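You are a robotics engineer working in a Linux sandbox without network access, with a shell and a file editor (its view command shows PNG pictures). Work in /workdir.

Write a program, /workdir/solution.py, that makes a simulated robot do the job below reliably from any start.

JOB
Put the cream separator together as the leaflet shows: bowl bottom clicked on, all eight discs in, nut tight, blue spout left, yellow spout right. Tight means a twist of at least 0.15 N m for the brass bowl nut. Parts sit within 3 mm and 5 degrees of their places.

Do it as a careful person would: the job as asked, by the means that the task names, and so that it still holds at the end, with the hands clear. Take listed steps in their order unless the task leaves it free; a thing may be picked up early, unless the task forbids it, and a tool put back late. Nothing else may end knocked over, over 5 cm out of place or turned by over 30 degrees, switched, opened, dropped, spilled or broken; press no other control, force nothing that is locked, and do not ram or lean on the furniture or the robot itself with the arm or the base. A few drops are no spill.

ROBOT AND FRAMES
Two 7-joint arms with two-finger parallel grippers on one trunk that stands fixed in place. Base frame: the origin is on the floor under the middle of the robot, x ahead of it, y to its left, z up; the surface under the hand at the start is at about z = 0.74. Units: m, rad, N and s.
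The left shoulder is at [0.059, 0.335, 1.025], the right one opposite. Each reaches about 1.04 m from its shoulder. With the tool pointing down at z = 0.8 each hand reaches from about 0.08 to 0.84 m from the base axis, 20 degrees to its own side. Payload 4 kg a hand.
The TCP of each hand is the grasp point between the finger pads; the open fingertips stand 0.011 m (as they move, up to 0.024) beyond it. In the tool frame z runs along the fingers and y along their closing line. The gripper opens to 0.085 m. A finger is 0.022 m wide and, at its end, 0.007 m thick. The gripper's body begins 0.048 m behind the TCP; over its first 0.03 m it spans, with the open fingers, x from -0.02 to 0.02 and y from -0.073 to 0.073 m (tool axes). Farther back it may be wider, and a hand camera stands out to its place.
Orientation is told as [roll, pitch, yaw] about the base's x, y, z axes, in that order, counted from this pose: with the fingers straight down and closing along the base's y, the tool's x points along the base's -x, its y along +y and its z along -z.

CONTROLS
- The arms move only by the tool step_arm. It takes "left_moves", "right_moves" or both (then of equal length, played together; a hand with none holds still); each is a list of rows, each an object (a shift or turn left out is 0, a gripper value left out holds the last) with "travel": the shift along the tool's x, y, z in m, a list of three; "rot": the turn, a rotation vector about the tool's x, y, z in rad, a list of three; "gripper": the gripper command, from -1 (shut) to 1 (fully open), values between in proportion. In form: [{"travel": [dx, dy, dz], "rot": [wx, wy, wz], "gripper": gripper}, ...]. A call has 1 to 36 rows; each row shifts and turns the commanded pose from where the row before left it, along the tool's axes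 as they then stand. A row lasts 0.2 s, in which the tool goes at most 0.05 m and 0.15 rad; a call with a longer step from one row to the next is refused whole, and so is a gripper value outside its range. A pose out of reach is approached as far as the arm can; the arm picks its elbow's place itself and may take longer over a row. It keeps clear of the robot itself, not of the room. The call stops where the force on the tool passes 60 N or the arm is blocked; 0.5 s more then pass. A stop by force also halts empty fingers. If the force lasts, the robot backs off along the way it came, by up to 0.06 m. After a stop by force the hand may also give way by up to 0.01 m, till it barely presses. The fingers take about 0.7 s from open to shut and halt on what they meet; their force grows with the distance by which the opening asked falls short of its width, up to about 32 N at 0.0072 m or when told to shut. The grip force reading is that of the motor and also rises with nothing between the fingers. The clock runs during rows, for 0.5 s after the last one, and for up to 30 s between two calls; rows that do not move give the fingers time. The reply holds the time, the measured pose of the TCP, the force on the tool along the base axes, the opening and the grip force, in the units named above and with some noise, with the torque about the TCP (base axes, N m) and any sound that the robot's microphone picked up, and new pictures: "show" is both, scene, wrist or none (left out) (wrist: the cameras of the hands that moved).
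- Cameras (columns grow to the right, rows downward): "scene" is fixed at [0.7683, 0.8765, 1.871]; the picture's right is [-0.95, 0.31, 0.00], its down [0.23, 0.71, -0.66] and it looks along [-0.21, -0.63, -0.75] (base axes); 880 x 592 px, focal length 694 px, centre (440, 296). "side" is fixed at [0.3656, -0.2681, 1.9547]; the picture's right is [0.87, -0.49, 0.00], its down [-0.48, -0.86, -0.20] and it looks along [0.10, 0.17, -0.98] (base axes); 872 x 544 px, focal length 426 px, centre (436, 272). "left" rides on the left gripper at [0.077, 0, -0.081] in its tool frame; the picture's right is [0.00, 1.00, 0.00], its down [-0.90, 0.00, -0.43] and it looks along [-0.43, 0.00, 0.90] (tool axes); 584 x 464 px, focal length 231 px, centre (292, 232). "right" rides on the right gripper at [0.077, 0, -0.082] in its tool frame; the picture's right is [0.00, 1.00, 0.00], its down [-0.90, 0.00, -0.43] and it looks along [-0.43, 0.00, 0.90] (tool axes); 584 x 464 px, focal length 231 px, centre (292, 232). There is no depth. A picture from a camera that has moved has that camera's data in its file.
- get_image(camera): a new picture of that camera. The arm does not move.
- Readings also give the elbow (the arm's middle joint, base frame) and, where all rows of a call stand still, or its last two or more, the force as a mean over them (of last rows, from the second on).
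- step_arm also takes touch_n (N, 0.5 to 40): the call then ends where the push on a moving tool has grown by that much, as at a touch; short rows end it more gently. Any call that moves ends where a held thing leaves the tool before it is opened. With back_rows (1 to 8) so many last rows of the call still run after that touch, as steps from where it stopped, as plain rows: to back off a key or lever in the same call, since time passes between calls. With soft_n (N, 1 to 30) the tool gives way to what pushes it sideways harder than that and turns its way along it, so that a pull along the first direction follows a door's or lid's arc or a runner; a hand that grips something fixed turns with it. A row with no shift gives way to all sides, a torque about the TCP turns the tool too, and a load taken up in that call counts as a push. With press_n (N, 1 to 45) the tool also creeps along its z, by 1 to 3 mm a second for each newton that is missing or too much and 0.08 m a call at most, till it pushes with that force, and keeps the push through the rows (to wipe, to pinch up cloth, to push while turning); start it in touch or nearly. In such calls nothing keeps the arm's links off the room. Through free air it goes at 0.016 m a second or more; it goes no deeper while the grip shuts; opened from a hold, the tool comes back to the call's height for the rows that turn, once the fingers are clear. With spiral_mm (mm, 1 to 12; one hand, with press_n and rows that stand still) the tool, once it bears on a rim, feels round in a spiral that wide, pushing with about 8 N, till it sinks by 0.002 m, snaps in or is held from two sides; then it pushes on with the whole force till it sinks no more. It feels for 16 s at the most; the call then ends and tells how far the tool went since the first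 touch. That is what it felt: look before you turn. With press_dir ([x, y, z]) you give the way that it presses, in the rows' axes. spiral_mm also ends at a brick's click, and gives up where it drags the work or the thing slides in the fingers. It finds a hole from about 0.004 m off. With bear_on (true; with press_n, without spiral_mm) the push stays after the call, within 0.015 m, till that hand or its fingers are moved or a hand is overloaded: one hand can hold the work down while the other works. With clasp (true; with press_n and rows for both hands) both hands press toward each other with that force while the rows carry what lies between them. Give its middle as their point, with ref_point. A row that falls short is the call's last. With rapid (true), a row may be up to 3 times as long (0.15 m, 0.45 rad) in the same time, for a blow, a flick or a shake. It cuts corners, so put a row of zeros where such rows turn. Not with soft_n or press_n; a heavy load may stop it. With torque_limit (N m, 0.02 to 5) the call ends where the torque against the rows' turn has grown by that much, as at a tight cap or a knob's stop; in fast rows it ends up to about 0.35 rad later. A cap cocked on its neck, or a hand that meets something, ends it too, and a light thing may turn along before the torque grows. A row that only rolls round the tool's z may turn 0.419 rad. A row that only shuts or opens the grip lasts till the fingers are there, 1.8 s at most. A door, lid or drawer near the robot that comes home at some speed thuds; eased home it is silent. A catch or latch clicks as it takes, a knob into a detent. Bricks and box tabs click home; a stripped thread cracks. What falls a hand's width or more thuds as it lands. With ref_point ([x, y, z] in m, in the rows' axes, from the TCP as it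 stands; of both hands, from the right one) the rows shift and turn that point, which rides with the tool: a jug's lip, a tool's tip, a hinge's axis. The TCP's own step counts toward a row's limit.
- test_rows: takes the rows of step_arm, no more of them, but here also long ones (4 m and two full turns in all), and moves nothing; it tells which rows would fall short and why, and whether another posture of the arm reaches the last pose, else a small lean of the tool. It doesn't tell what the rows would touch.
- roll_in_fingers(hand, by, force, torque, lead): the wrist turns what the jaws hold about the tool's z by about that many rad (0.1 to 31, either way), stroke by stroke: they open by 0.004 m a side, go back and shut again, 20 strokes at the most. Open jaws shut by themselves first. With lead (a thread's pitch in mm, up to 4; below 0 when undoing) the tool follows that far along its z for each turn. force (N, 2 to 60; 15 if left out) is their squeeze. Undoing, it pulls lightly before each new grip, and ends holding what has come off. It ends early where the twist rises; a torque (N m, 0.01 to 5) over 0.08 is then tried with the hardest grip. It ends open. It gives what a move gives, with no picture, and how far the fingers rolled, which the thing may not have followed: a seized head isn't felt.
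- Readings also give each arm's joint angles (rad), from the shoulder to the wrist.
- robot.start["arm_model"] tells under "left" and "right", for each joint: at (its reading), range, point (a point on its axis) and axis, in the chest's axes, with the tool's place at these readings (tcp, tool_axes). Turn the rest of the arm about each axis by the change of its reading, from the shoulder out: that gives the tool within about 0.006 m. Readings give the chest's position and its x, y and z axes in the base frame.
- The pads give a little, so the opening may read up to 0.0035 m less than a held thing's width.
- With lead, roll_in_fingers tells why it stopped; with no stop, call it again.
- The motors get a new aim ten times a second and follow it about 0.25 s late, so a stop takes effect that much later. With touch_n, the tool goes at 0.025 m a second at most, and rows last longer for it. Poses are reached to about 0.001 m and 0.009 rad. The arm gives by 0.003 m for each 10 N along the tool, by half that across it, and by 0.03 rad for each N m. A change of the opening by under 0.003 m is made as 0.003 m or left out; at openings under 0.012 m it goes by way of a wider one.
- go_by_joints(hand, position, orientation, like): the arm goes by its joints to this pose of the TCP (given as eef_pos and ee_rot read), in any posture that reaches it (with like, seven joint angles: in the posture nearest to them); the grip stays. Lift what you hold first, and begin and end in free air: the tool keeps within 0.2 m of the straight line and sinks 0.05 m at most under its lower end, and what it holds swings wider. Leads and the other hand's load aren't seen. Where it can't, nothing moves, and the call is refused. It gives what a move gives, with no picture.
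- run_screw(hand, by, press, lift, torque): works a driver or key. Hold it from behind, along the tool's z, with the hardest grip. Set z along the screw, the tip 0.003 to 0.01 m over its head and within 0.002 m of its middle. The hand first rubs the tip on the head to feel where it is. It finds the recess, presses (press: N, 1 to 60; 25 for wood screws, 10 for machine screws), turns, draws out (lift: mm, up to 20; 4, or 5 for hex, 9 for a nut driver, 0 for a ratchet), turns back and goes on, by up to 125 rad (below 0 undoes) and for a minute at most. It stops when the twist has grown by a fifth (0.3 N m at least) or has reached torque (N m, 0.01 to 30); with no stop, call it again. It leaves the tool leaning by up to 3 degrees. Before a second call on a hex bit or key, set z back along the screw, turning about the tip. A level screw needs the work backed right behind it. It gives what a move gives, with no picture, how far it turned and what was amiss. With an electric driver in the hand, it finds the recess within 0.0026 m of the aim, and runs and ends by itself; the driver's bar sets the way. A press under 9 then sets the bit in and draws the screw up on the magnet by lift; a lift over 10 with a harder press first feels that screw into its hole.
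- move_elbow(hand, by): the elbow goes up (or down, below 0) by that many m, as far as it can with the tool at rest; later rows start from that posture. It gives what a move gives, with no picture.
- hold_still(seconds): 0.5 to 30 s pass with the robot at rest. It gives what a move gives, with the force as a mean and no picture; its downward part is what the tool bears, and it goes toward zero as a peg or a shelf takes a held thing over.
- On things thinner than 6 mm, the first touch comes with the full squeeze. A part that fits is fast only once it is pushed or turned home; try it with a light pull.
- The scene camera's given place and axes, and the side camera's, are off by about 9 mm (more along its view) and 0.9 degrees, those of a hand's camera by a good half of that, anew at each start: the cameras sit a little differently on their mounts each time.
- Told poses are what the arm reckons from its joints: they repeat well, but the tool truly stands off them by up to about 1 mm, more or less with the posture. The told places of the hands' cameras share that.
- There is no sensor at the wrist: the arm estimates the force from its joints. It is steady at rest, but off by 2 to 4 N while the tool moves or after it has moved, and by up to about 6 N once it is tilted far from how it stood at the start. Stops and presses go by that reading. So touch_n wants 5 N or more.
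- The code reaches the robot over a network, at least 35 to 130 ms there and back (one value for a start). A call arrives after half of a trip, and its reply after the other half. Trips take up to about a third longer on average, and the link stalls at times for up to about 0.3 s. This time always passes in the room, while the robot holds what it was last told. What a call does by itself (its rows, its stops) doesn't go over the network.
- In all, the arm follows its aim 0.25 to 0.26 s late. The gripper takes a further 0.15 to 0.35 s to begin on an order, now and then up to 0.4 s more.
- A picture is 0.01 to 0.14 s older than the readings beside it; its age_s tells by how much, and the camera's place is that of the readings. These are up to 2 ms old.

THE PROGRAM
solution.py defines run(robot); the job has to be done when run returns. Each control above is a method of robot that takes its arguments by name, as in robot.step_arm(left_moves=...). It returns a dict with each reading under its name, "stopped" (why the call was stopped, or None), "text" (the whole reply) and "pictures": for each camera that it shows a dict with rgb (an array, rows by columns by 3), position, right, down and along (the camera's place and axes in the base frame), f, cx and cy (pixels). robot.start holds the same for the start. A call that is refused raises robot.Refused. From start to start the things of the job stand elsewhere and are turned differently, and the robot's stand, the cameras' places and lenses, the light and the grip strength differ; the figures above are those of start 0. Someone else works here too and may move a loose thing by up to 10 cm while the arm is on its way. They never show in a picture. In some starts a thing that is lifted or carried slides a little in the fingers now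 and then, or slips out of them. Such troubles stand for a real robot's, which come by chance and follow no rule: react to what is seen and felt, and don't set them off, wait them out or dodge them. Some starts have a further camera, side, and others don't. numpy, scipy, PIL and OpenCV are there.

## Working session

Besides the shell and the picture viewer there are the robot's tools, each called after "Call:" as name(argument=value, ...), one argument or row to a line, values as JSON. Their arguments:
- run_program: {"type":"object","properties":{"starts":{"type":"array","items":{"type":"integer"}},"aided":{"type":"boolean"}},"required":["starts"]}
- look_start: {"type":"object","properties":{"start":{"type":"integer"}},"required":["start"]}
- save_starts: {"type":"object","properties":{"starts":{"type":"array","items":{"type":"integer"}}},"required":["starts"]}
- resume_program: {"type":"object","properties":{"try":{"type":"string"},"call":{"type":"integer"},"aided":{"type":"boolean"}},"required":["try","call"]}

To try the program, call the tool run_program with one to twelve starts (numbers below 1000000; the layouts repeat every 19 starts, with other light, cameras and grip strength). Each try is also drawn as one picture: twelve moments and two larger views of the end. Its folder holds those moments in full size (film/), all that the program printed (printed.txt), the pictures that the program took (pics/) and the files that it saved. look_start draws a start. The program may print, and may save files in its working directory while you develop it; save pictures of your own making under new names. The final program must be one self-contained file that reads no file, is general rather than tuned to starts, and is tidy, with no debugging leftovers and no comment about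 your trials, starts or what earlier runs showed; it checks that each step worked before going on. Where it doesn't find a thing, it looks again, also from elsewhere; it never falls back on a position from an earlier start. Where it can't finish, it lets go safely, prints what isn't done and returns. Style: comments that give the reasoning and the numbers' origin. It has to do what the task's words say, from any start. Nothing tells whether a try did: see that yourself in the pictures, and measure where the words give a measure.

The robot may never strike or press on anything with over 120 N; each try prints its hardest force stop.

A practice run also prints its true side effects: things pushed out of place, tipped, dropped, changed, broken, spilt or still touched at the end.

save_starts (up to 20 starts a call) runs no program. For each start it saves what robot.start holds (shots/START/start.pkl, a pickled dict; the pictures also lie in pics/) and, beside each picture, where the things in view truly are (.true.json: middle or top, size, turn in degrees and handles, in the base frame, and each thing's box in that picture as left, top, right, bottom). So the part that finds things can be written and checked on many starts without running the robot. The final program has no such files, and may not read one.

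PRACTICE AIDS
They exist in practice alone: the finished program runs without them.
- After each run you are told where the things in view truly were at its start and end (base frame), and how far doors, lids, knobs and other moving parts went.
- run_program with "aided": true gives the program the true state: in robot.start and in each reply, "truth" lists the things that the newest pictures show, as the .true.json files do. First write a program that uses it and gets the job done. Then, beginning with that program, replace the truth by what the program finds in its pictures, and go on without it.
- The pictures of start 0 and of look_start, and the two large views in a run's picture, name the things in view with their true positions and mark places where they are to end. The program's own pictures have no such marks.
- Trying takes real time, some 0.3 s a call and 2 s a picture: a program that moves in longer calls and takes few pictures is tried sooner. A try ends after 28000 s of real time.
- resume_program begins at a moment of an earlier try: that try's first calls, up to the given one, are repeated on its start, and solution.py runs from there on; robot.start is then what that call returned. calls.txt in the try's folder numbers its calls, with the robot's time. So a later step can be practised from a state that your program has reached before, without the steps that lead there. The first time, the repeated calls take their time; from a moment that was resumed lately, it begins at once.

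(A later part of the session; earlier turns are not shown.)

View /workdir/pics/a.png

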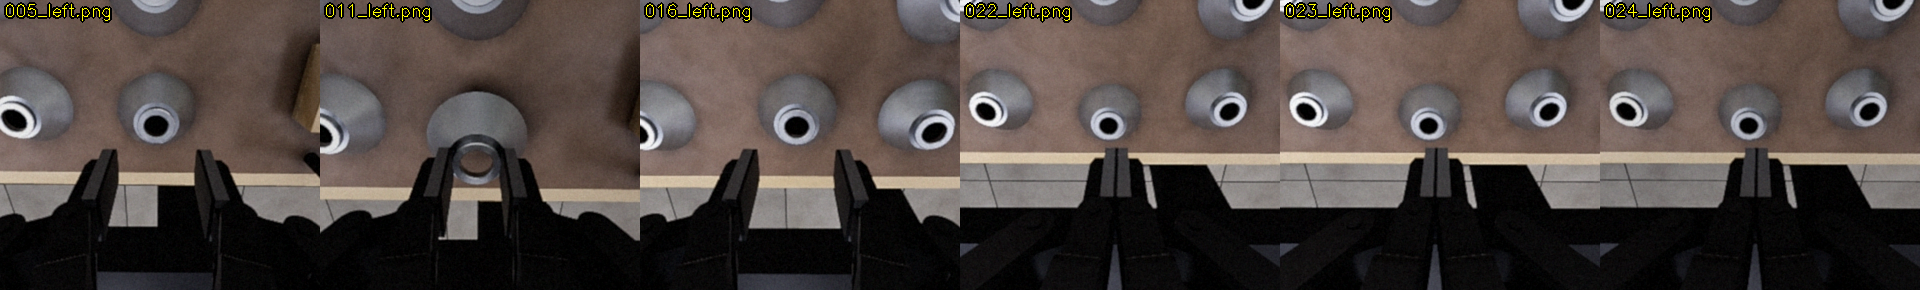

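```bash
cd /workdir; ls; ls dev runs; cat dev/lib1.py
```

```text
dev
pics
runs
shots
solution.py
start0
dev:
acc.py
cal6.pkl
cal6b.pkl
geo.py
lib0.py
lib1.py
mont.py
pp.sh
t1.py
t2.py
t3.py
t4.py
t5.py
t6.py

runs:
002_start0
003_start6
004_start6
005_start6
006_start6
007_start0
007_start1
007_start2
007_start3
007_start4
007_start5
007_start7
007_start8
import numpy as np, pickle, time
from scipy.spatial.transform import Rotation
UP = np.array([0., 0., 1.])
POINT_DOWN = np.diag([-1., 1., -1.])
def turn(v): return Rotation.from_rotvec(np.asarray(v, float)).as_matrix()
def rotvec(R): return Rotation.from_matrix(R).as_rotvec()
def unit(v): return v / np.maximum(np.linalg.norm(v, axis=-1, keepdims=True), 1e-12)
def wrap(a): return (a + np.pi) % (2 * np.pi) - np.pi
def swing(a, b):
    n = np.cross(a, b); return unit(n) * np.arctan2(np.linalg.norm(n), a @ b)
def hand_axes(spin, lean=0.): return turn(UP * spin) @ turn([0, -lean, 0]) @ POINT_DOWN
def split(R):
    tilt = swing(-UP, R[:, 2]); M = turn(-tilt) @ R @ POINT_DOWN
    return tilt, np.arctan2(M[1, 0], M[0, 0])
def rz(a):
    c, s, o = np.cos(a), np.sin(a), np.zeros_like(a); return np.stack([c, -s, o, s, c, o, o, o, o + 1], -1).reshape(*np.shape(a), 3, 3)
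def ry(a):
    c, s, o = np.cos(a), np.sin(a), np.zeros_like(a); return np.stack([c, o, s, o, o + 1, o, -s, o, c], -1).reshape(*np.shape(a), 3, 3)
class Arm:
    def __init__(s, rig, side):
        s.rig, s.side = rig, side
        s.shoulder = np.array([0.06, 0.332 if side == 'left' else -0.332, 1.0248])
        s.signs = np.array([-1, 1, 1, 1, 1, 1, 1] if side == 'left' else [1, 1, -1, 1, -1, 1, -1])
        s.aim_p, s.aim_R = s.p, s.R
    def read(s, k): return np.array(s.rig.state[f'{s.side}_{k}'])
    p = property(lambda s: s.read('eef_pos'))
    R = property(lambda s: Rotation.from_euler('xyz', s.read('ee_rot')).as_matrix() @ POINT_DOWN)
    def joints(s, p, R, swivel=0.):
        L1, L2, L3 = .4208, .3143, .3095
        d = p - L3 * R[..., 2] - s.shoulder; n = np.linalg.norm(d, axis=-1, keepdims=True); e = d / n
        n = np.minimum(n, L1 + L2 - 1e-4)
        a = (L1 ** 2 - L2 ** 2 + n ** 2) / (2 * n); u = unit(UP - e * e[..., 2:]); v = np.cross(e, u)
        E = a * e + np.sqrt(np.maximum(L1 ** 2 - a ** 2, 0)) * (np.cos(swivel) * u + np.sin(swivel) * v)
        sg = np.where((E[..., :2] * e[..., :2]).sum(-1) < 0, -1, 1)
        t1 = np.arctan2(sg * E[..., 1], sg * E[..., 0]); t2 = sg * np.arccos(E[..., 2] / L1)
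        A = rz(t1) @ ry(t2); f = np.einsum('...ji,...j->...i', A, n * e - E) / L2
        t3 = np.arctan2(f[..., 1], f[..., 0]); t4 = np.arccos(np.clip(f[..., 2], -1, 1))
        M = np.swapaxes(A @ rz(t3) @ ry(t4), -1, -2) @ R * [-1, -1, 1]
        t5 = np.arctan2(M[..., 1, 2], M[..., 0, 2]); t6 = np.arccos(np.clip(M[..., 2, 2], -1, 1)); t7 = np.arctan2(M[..., 2, 1], -M[..., 2, 0])
        return np.stack([t1, t2, t3, t4, t5, t6, t7], -1) * s.signs
    def bearing(s, p, R):
        w = p - .3095 * R[:, 2] - s.shoulder; return np.arctan2(w[1], w[0])
    def path(s, goals, speed=1.):
        p, R = s.aim_p, s.aim_R
        tilt, spin = split(R)
        u = np.pi - s.signs[6] * s.read('joint angles')[6]
        spin = s.bearing(p, R) + u + wrap(spin - s.bearing(p, R) - u)
        out = []
        for p1, R1 in goals:
            p1 = np.array(p1, float); tilt1, spin1 = split(R1)
            b = s.bearing(p1, R1); far = b + (spin1 - b) % (2 * np.pi); near = spin + wrap(spin1 - spin)
            spin1 = near if abs(near - spin) < .3 else far
            n = max(1, int(np.ceil(max(np.linalg.norm(p1 - p) / .045, (np.linalg.norm(tilt1 - tilt) + abs(spin1 - spin)) / .14) / speed)))
            for f in np.arange(1, n + 1) / n:
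                out.append((p + f * (p1 - p), turn(tilt + f * (tilt1 - tilt)) @ hand_axes(spin + f * (spin1 - spin))))
            p, tilt, spin = p1, tilt1, spin1
        return out
    def rows(s, poses):
        p, R = s.aim_p, s.aim_R; rows = []
        for p1, R1 in poses:
            rows.append({'travel': (R.T @ (p1 - p)).tolist(), 'rot': rotvec(R.T @ R1).tolist()}); p, R = p1, R1
        return rows
    def send(s, rows, **kw):
        r = s.rig.robot.step_arm(**{s.side + '_moves': rows}, **kw); s.rig.state = r
        for row in rows:
            s.aim_p = s.aim_p + s.aim_R @ row.get('travel', [0, 0, 0]); s.aim_R = s.aim_R @ turn(row.get('rot', [0, 0, 0]))
        if r['stopped'] or 'press_n' in kw or 'soft_n' in kw or np.linalg.norm(s.aim_p - s.p) > .004: s.aim_p, s.aim_R = s.p, s.R
        if (r['stopped'] and 'as was asked' not in r['stopped']) or 'out of reach' in r['text']: print('  !!', r['stopped'], [l for l in r['text'].split('\n') if 'reach' in l])
        return r
    def go(s, *goals, speed=1., width=None, **kw):
        rows = s.rows(s.path(goals, speed))
        if width is not None: rows[0]['gripper'] = float(np.clip(width / .0425 - 1, -1, 1))
        for i in range(0, len(rows), 36):
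            r = s.send(rows[i:i + 36], **kw)
            if r['stopped']: break
        return r
    def by(s, d, **kw): return s.go((s.aim_p + d, s.aim_R), **kw)
    def grip(s, width): return s.send([{'gripper': float(np.clip(width / .0425 - 1, -1, 1))}])
    def jump(s, p, R, swivel=0.):
        r = s.rig.robot.go_by_joints(hand=s.side, position=list(map(float, p)), orientation=Rotation.from_matrix(R @ POINT_DOWN).as_euler('xyz').tolist(), like=s.joints(np.array(p, float), R, swivel).tolist())
        s.rig.state = r; s.aim_p, s.aim_R = np.array(p, float), R; return r
    def say(s, tag=''):
        l = s.rig.state; h = s.side
        extra = [x for x in l['text'].split('\n') if not x.startswith(('left_', 'right_', 'chest', 't:', 'truth')) and 'joints allow' not in x]
        print(tag, 't', l.get('t'), l[h + '_eef_pos'], l[h + '_ee_rot'], 'F', l[h + '_wrist_force'], 'M', l[h + '_moment'], 'op', l[h + '_opening'], l[h + '_finger_force'], [e[:250] for e in extra])
    def shot(s, tag=''):
        r = s.rig.robot.get_image(camera=s.side)
        s.rig.log.append((tag, s.side, r['pictures'][s.side], {k: v for k, v in s.rig.state.items() if k not in ('pictures', 'truth')})); s.rig.dump()
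class Rig:
    def __init__(s, robot):
        s.robot, s.state, s.log = robot, robot.start, []
        if 'left_eef_pos' not in s.state: s.state = robot.hold_still(seconds=.5)
        s.left, s.right = Arm(s, 'left'), Arm(s, 'right')
    def dump(s): pickle.dump(s.log, open('log.pkl', 'wb'))
def ext(w): return .0243 - (.05715 - np.sqrt(.05715 ** 2 - (w / 2 - .005) ** 2))
def look_pose(target, dist, elev, az):
    elev, az = np.radians(elev), np.radians(az)
    al = np.array([np.cos(elev) * np.cos(az), np.cos(elev) * np.sin(az), -np.sin(elev)])
    R = hand_axes(az, np.radians(64.5) - elev)
    return np.asarray(target) - dist * al - R @ [0.077, 0, -0.081], R
```

```bash
cd /workdir; cat dev/geo.py; cat dev/t5.py; cat dev/mont.py; cat dev/pp.sh; cat shots/0/pics/*scene*.true.json | head -c 3000
```

```text
import sys; sys.path.insert(0,'/workdir/dev')
from lib0 import *
from mont import mont, lab
import cv2
from scipy.optimize import least_squares
def cam(p,d):
    C=np.c_[p['right'],p['down'],p['along']]; U,_,V=np.linalg.svd(C); C=U@V
    return p['position']+C@d[:3], C@rv(d[3:6]), p['f']*(1+(d[6] if len(d)>6 else 0)), (d[7] if len(d)>7 else 0)
def proj(p,d,X):
    o,C,f,k=cam(p,d); Y=(X-o)@C; n=Y[...,:2]/Y[...,2:]
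    n=n*(1+k*(n**2).sum(-1,keepdims=True))
    return n*f+[p['cx']-.5,p['cy']-.5]
def circ(c,r,z,a): return np.c_[c[0]+r*np.cos(a),c[1]+r*np.sin(a),z+0*a]
def samp(im,uv): return cv2.remap(im,uv[...,0].astype(np.float32),uv[...,1].astype(np.float32),cv2.INTER_CUBIC,borderMode=cv2.BORDER_REPLICATE)
def edges(p,d,c,r,z,w,pol=0,n=90):
    a=np.linspace(0,2*np.pi,n,endpoint=False)
    u=proj(p,d,circ(c,r,z,a)); t=proj(p,d,circ(c,r,z,a+.01))-u; t/=np.linalg.norm(t,axis=1)[:,None]
    nn=np.c_[t[:,1],-t[:,0]]; nn*=np.sign(((proj(p,d,circ(c,r+.001,z,a))-u)*nn).sum(1))[:,None]
    s=np.arange(-w-1,w+1.01,.25)
    im=cv2.GaussianBlur(p['rgb'].astype(np.float32),(0,0),.7)
    P=samp(im,u[:,None]+s[None,:,None]*nn[:,None]); G=P[:,4:]-P[:,:-4]; s=s[2:-2]
    g=np.linalg.norm(G,axis=2) if pol==0 else pol*G.sum(2)/1.7
    k=g.argmax(1); ok=(k>0)&(k<len(s)-1)&(g.max(1)>12)&(u[:,0]>3)&(u[:,0]<580)&(u[:,1]>3)&((u[:,1]<268)|((abs(u[:,0]-292)<75)&(u[:,1]<380)))
    k=np.clip(k,1,len(s)-2);i=np.arange(n);den=g[i,k-1]-2*g[i,k]+g[i,k+1]
    off=s[k]+.25*.5*(g[i,k-1]-g[i,k+1])/np.where(abs(den)<1e-6,-1,den)
    return a[ok],(u+off[:,None]*nn)[ok],nn[ok]
def draw(p,d,items,sc=3,crop=None):
    im=cv2.resize(p['rgb'],None,fx=sc,fy=sc,interpolation=cv2.INTER_CUBIC)
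    for c,r,z in items:
        for u in proj(p,d,circ(c,r,z,np.linspace(0,6.28,72))):
            x,y=((u+.5)*sc-.5).round().astype(int)
            if 0<=x<im.shape[1] and 0<=y<im.shape[0]: im[y:y+2,x:x+2]=(255,0,255)
    if crop: im=im[crop[1]*sc:crop[3]*sc,crop[0]*sc:crop[2]*sc]
    return im
from geo import *
L=pickle.load(open('runs/004_start6/log.pkl','rb'))+pickle.load(open('runs/003_start6/log.pkl','rb'))
L=[l for l in L if l[0]!='grip']
D,O=pickle.load(open('dev/cal6.pkl','rb'))
D={'left':np.array([.0018,-.0005,.0008,.0086,.006,.0017,0,0,0,0]),'right':np.array([.002,.0055,.0008,.0068,-.0074,.0029,0,0,0,0])}
O=np.r_[O,[[.493,.235],[.577,.236]]];O[10]=[.507,.478]
cs=[[.0085,.766,1],[.057,.78,-1],[.0034,.7525,1],[.036,.745,0],[.044,.804,-1],[.0085,.828,1],[.0085,.776,1]]
obs=[(i,0) for i in range(8)]+[(8,1),(8,2),(11,4),(12,5)]
O0=O.copy();CS=np.array(cs)[:,:2].copy()
def pj(p,d,X): return proj(p,d,X)+d[8:10]*100
import geo
for it,(w,free) in enumerate(((4,6),(3,6),(2,6),(2,6),(2,7),(2,8),(2,8),(1.5,10))):
    M=[]
    for vi,(tag,h,p,_) in enumerate(L):
        for oi,ci in obs:
            o,C,_,_=cam(p,D[h]); v=np.r_[O[oi],CS[ci,1]]-o
            if np.linalg.norm(v)>.36 or v@C[:,2]<.05 or -v[2]/np.linalg.norm(v)<.6: continue
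            a,u,n=edges(p,D[h],O[oi],CS[ci,0],CS[ci,1],w,cs[ci][2],24)
            if len(a)>19: M.append((vi,h,p,oi,ci,a,u,n))
    def un(x): return {'left':x[:10],'right':x[10:20]},x[20:20+O.size].reshape(-1,2),x[20+O.size:-2].reshape(-1,2)
    def res(x):
        D,O_,CS_=un(x)
        r=[((pj(p,D[h],circ(O_[oi],*CS_[ci],a))-u)*n).sum(1)+x[-1 if h=='left' else -2]*100*cs[ci][2] for vi,h,p,oi,ci,a,u,n in M]
        k=np.array([.1 if i<free else 1e-5 for i in range(10)]*2)
        return np.concatenate(r+[(O_-O0).ravel()/.003,(CS_-np.array(cs)[:,:2]).ravel()/.01,x[:20]/k])
    s=least_squares(res,np.r_[D['left'],D['right'],O.ravel(),CS.ravel(),0,0],loss='soft_l1',f_scale=.4,x_scale=.001,max_nfev=6)
    D,O,CS=un(s.x); print(w,len(M),np.median(abs(s.fun)).round(3),D['left'].round(4),D['right'].round(4),CS[[0,4,5]].round(4).ravel(),s.x[-2:].round(4))
    if free==8: pickle.dump((D,O),open('dev/cal6b.pkl','wb'))
print((O-O0).round(4).tolist(),CS.round(4).tolist())
import sys,pickle,numpy as np,cv2
def mont(ims,cols=3,out='pics/a.png'):
    h=max(i.shape[0] for i in ims);w=max(i.shape[1] for i in ims)
    rows=(len(ims)+cols-1)//cols
    W=np.zeros((rows*h,cols*w,3),np.uint8)
    for k,i in enumerate(ims): W[k//cols*h:k//cols*h+i.shape[0],k%cols*w:k%cols*w+i.shape[1]]=i
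    cv2.imwrite('/workdir/'+out,W[...,::-1])
def lab(im,t):
    im=np.ascontiguousarray(im).copy(); cv2.putText(im,t,(4,16),0,.55,(0,0,0),3);cv2.putText(im,t,(4,16),0,.55,(255,255,0),1); return im
if __name__=='__main__':
    L=pickle.load(open(sys.argv[1]+'/log.pkl','rb'))
    idx=eval(sys.argv[2]); crop=eval(sys.argv[3]) if len(sys.argv)>3 else (0,0,584,464); sc=float(sys.argv[4]) if len(sys.argv)>4 else 1
    mont([lab(cv2.resize(L[i][2]['rgb'][crop[1]:crop[3],crop[0]:crop[2]],None,fx=sc,fy=sc,interpolation=cv2.INTER_CUBIC),f'{i} {L[i][0]}') for i in idx if i<len(L)],int(sys.argv[5]) if len(sys.argv)>5 else 3)
sed -e 's/"stopped in row.*as far along as the tool got"/TOUCH/' -e '/^  !! .*the force on the tool changed/d' -e "s/'stops so far: [0-9]*',* *//" $1/printed.txt
{"time_s": 0.0, "things": [{"name": "red rubber ring", "centre": [0.745, 0.288, 0.742], "size": [0.074, 0.074, 0.005], "yaw": -81.0, "tilt": 0, "foot_top_z": [0.74, 0.745], "box": [325, 463, 368, 503]}, {"name": "separator disc", "centre": [0.444, -0.046, 0.753], "size": [0.063, 0.061, 0.026], "yaw": 99.0, "tilt": 0, "foot_top_z": [0.74, 0.766], "box": [432, 295, 461, 316]}, {"name": "separator disc", "centre": [0.454, 0.143, 0.753], "size": [0.063, 0.061, 0.026], "yaw": -173.0, "tilt": 0, "foot_top_z": [0.74, 0.766], "box": [457, 362, 488, 388]}, {"name": "separator disc", "centre": [0.426, 0.234, 0.753], "size": [0.063, 0.061, 0.026], "yaw": -94.0, "tilt": 0, "foot_top_z": [0.74, 0.766], "box": [487, 395, 519, 422]}, {"name": "separator disc", "centre": [0.494, 0.368, 0.753], "size": [0.063, 0.061, 0.026], "yaw": 121.0, "tilt": 0, "foot_top_z": [0.74, 0.766], "box": [479, 465, 514, 497]}, {"name": "separator disc", "centre": [0.542, -0.039, 0.753], "size": [0.063, 0.061, 0.026], "yaw": -163.0, "tilt":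 0, "foot_top_z": [0.74, 0.766], "box": [389, 306, 418, 330]}, {"name": "separator disc", "centre": [0.54, 0.102, 0.753], "size": [0.063, 0.061, 0.026], "yaw": -94.0, "tilt": 0, "foot_top_z": [0.74, 0.766], "box": [410, 357, 441, 383]}, {"name": "separator disc", "centre": [0.523, 0.232, 0.753], "size": [0.063, 0.061, 0.026], "yaw": -7.0, "tilt": 0, "foot_top_z": [0.74, 0.766], "box": [439, 407, 472, 436]}, {"name": "separator disc", "centre": [0.619, 0.344, 0.753], "size": [0.063, 0.061, 0.026], "yaw": -34.0, "tilt": 0, "foot_top_z": [0.74, 0.766], "box": [407, 474, 443, 507]}, {"name": "white top disc", "centre": [0.772, 0.171, 0.758], "size": [0.063, 0.061, 0.036], "yaw": -125.0, "tilt": 0, "foot_top_z": [0.74, 0.776], "box": [301, 416, 334, 447]}, {"name": "separator bowl hood", "centre": [0.648, 0.144, 0.784], "size": [0.074, 0.074, 0.088], "yaw": -91.0, "tilt": 0, "foot_top_z": [0.74, 0.828], "box": [357, 368, 397, 419]}, {"name": "blue skim spout", "centre": [0.467, -0.339, 0.786], "size": [0.171, 0.116, 0.092], "yaw": -112.0, "tilt": 0, "foot_top_z": [0.74, 0.832], "box": [372, 167, 422, 226]}, {"name": "yellow cream spout", "centre": [0.504, -0.588, 0.756], "size": [0.171, 0.116, 0.032], "yaw": -107.0, "tilt": 0, "foot_top_z": [0.74, 0.772], "box": [333, 136, 379, 181]}, {"name": "white float chamber", "centre": [0.806, -0.314, 0.76], "size": [0.116, 0.116, 0.04], "yaw": -18.0, "tilt": 0, "foot_top_z": [0.74, 0.78], "box": [228, 229, 283, 276]}, {"name": "red float", "centre": [0.76, -0.12, 0.75], "size": [0.05, 0.05, 0.021], "yaw": -51.0, "tilt": 0, "foot_top_z": [0.74, 0.761], "box": [282, 304, 306, 325]}, {"name": "steel milk tank", "centre": [0.676, -0.552, 0.773], "size": [0.14, 0.14, 0.066], "yaw": 87.0, "tilt": 0, "foot_top_z": [0.74, 0.806], "box": [261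, 145, 320, 197]}]}
```

View /workdir/start0/pics/000_scene.png

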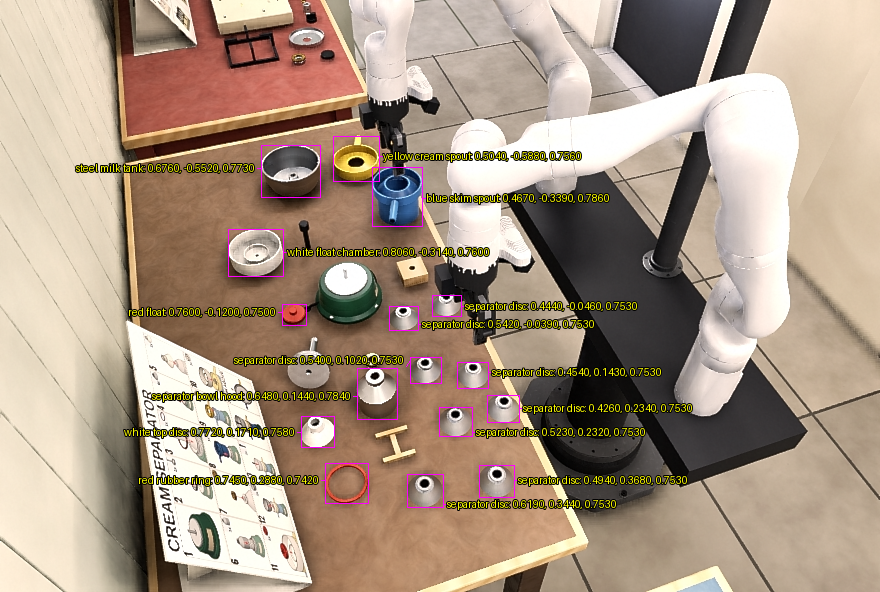

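```bash
cd /workdir; python3 - <<'E'
import pickle
for r in ['003','004','005','006']:
    L=pickle.load(open(f'runs/{r}_start6/log.pkl','rb'))
    print(r,[(i,l[0],l[1][0]) for i,l in enumerate(L)])
E
python3 dev/mont.py runs/004_start6 "range(0,6)" "(0,0,584,464)" 1 3
```

```text
003 [(0, 'base', 'r'), (1, 'base', 'r'), (2, 'base', 'r'), (3, 'base', 'r'), (4, 'base', 'r'), (5, 'float', 'r'), (6, 'chamber', 'r'), (7, 'chamber', 'r'), (8, 'tank', 'r'), (9, 'tank', 'r'), (10, 'yellow', 'r'), (11, 'yellow', 'r'), (12, 'blue', 'r'), (13, 'blue', 'r'), (14, 'ring', 'l'), (15, 'disc', 'l'), (16, 'disc', 'l'), (17, 'disc', 'l'), (18, 'hood', 'l'), (19, 'hood', 'l'), (20, 'bottom', 'l'), (21, 'bottom', 'l'), (22, 'bottom', 'l'), (23, 'nut', 'l'), (24, 'plug', 'l')]
004 [(0, 'c', 'r'), (1, 'c', 'r'), (2, 'c', 'r'), (3, 'c', 'r'), (4, 'c', 'r'), (5, 'c', 'r'), (6, 'c', 'r'), (7, 'c', 'r'), (8, 'c', 'r'), (9, 'c', 'r'), (10, 'c', 'r'), (11, 'c', 'r'), (12, 'c', 'r'), (13, 'c', 'l'), (14, 'c', 'l'), (15, 'c', 'l'), (16, 'c', 'l'), (17, 'c', 'l'), (18, 'c', 'l'), (19, 'c', 'l'), (20, 'c', 'l'), (21, 'c', 'l'), (22, 'c', 'l'), (23, 'c', 'l'), (24, 'c', 'l'), (25, 'c', 'l'), (26, 'grip', 'l'), (27, 'grip', 'l'), (28, 'grip', 'l'), (29, 'grip', 'l'), (30, 'grip', 'l'), (31, 'grip', 'l')]
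005 [(0, 'bottom own', 'l'), (1, 'bottom', 'r'), (2, 'bottom', 'r'), (3, 'disc own', 'l'), (4, 'disc', 'r'), (5, 'disc', 'r'), (6, 'top own', 'l'), (7, 'top', 'r'), (8, 'top', 'r'), (9, 'hood own', 'l'), (10, 'hood', 'r'), (11, 'hood', 'r'), (12, 'nut own', 'l'), (13, 'nut', 'r'), (14, 'nut', 'r'), (15, 'plug own', 'r'), (16, 'plug', 'l'), (17, 'plug', 'l'), (18, 'float own', 'r'), (19, 'float', 'l'), (20, 'float', 'l'), (21, 'chamber own', 'r'), (22, 'chamber', 'l'), (23, 'chamber', 'l'), (24, 'tank own', 'r'), (25, 'tank', 'l'), (26, 'tank', 'l'), (27, 'yellow own', 'r'), (28, 'yellow', 'l'), (29, 'yellow', 'l'), (30, 'blue own', 'r'), (31, 'blue', 'l'), (32, 'blue', 'l')]
006 [(0, 'over', 'r'), (1, 'over', 'l'), (2, 'touch', 'r'), (3, 'spiral', 'r'), (4, 'pressed', 'r'), (5, 'pressed', 'l'), (6, 'bottom on', 'l'), (7, 'ring pre', 'l'), (8, 'ring shut', 'l'), (9, 'ring up', 'l'), (10, 'ring over', 'r'), (11, 'ring over', 'l'), (12, 'ring low', 'r'), (13, 'ring low', 'l'), (14, 'ring touch', 'r'), (15, 'ring touch', 'l'), (16, 'ring open', 'l'), (17, 'ring done', 'l'), (18, 'ring done', 'r'), (19, 'disc0 held', 'r'), (20, 'disc0 held', 'l'), (21, 'disc0', 'r'), (22, 'disc0', 'l'), (23, 'disc1', 'r'), (24, 'disc4', 'r'), (25, 'disc7 held', 'r'), (26, 'disc7 held', 'l'), (27, 'disc7', 'r'), (28, 'disc7', 'l'), (29, 'disc8', 'r'), (30, 'disc8', 'l'), (31, 'hood', 'l'), (32, 'hood', 'r'), (33, 'nut', 'l')]
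```

View /workdir/pics/a.png

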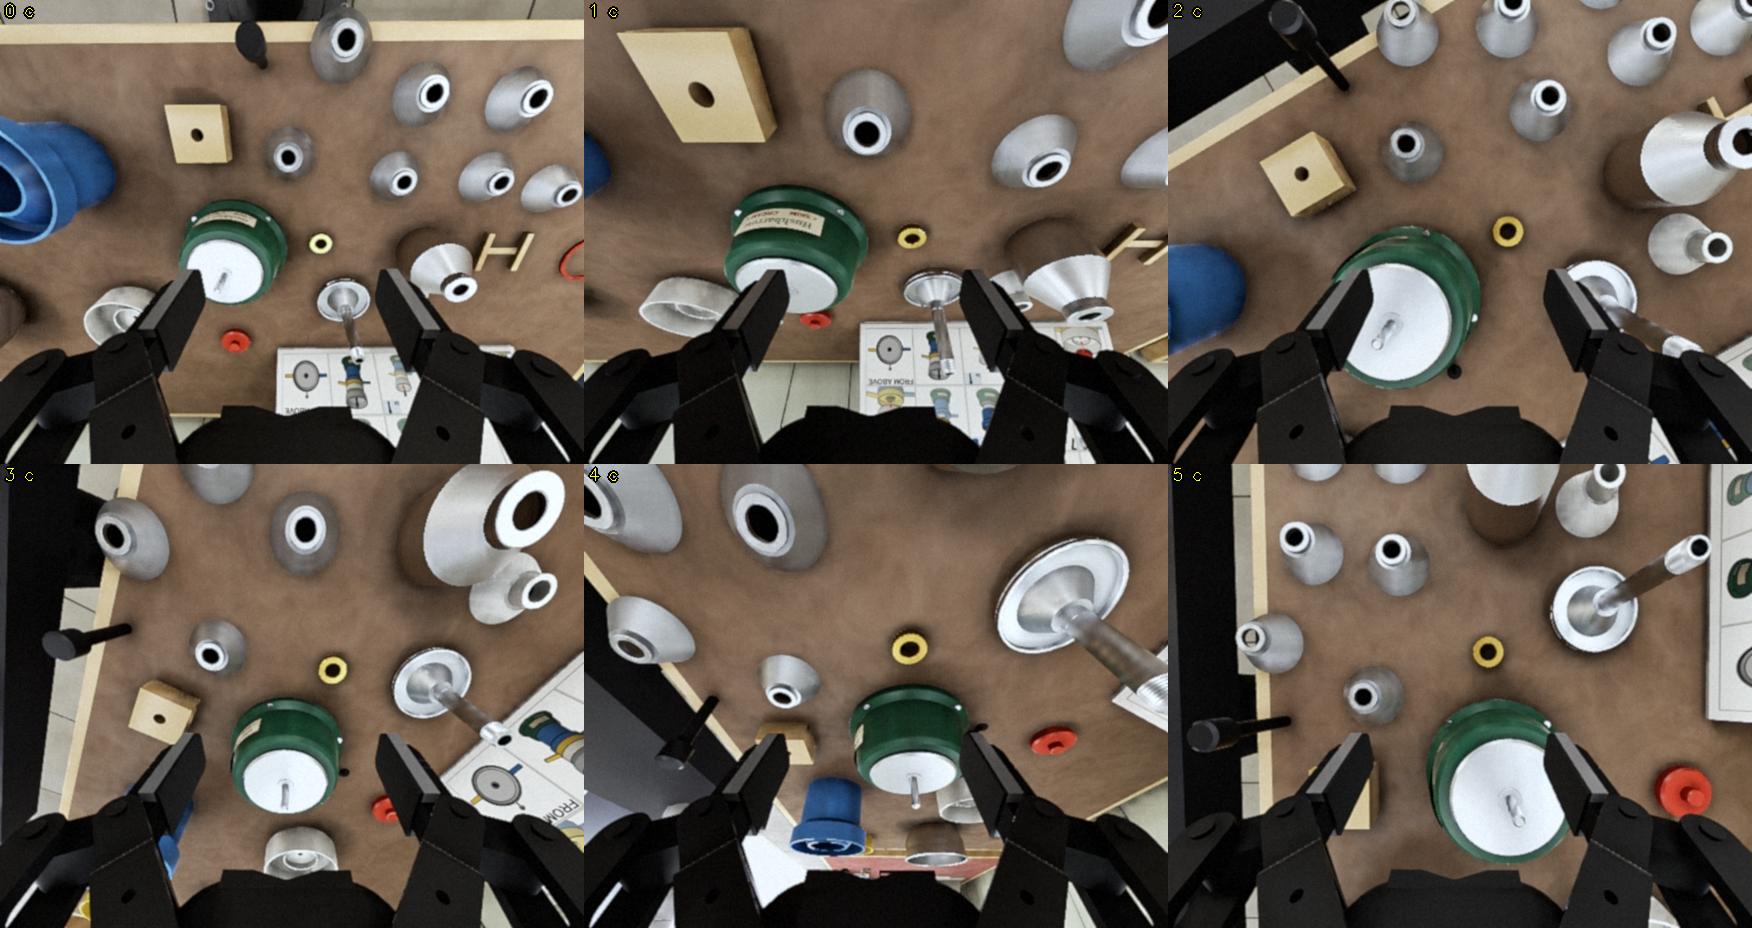

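```bash
cd /workdir; python3 dev/mont.py runs/005_start6 "[0,3,6,9,15,18,21,24,27,30]" "(0,100,584,464)" 0.75 4; cp pics/a.png pics/b.png; python3 dev/mont.py runs/006_start6 "[1,5,6,7,9,10,20,21,27,30,31,32]" "(0,0,584,464)" 0.75 4
```

```text
(no output)
```

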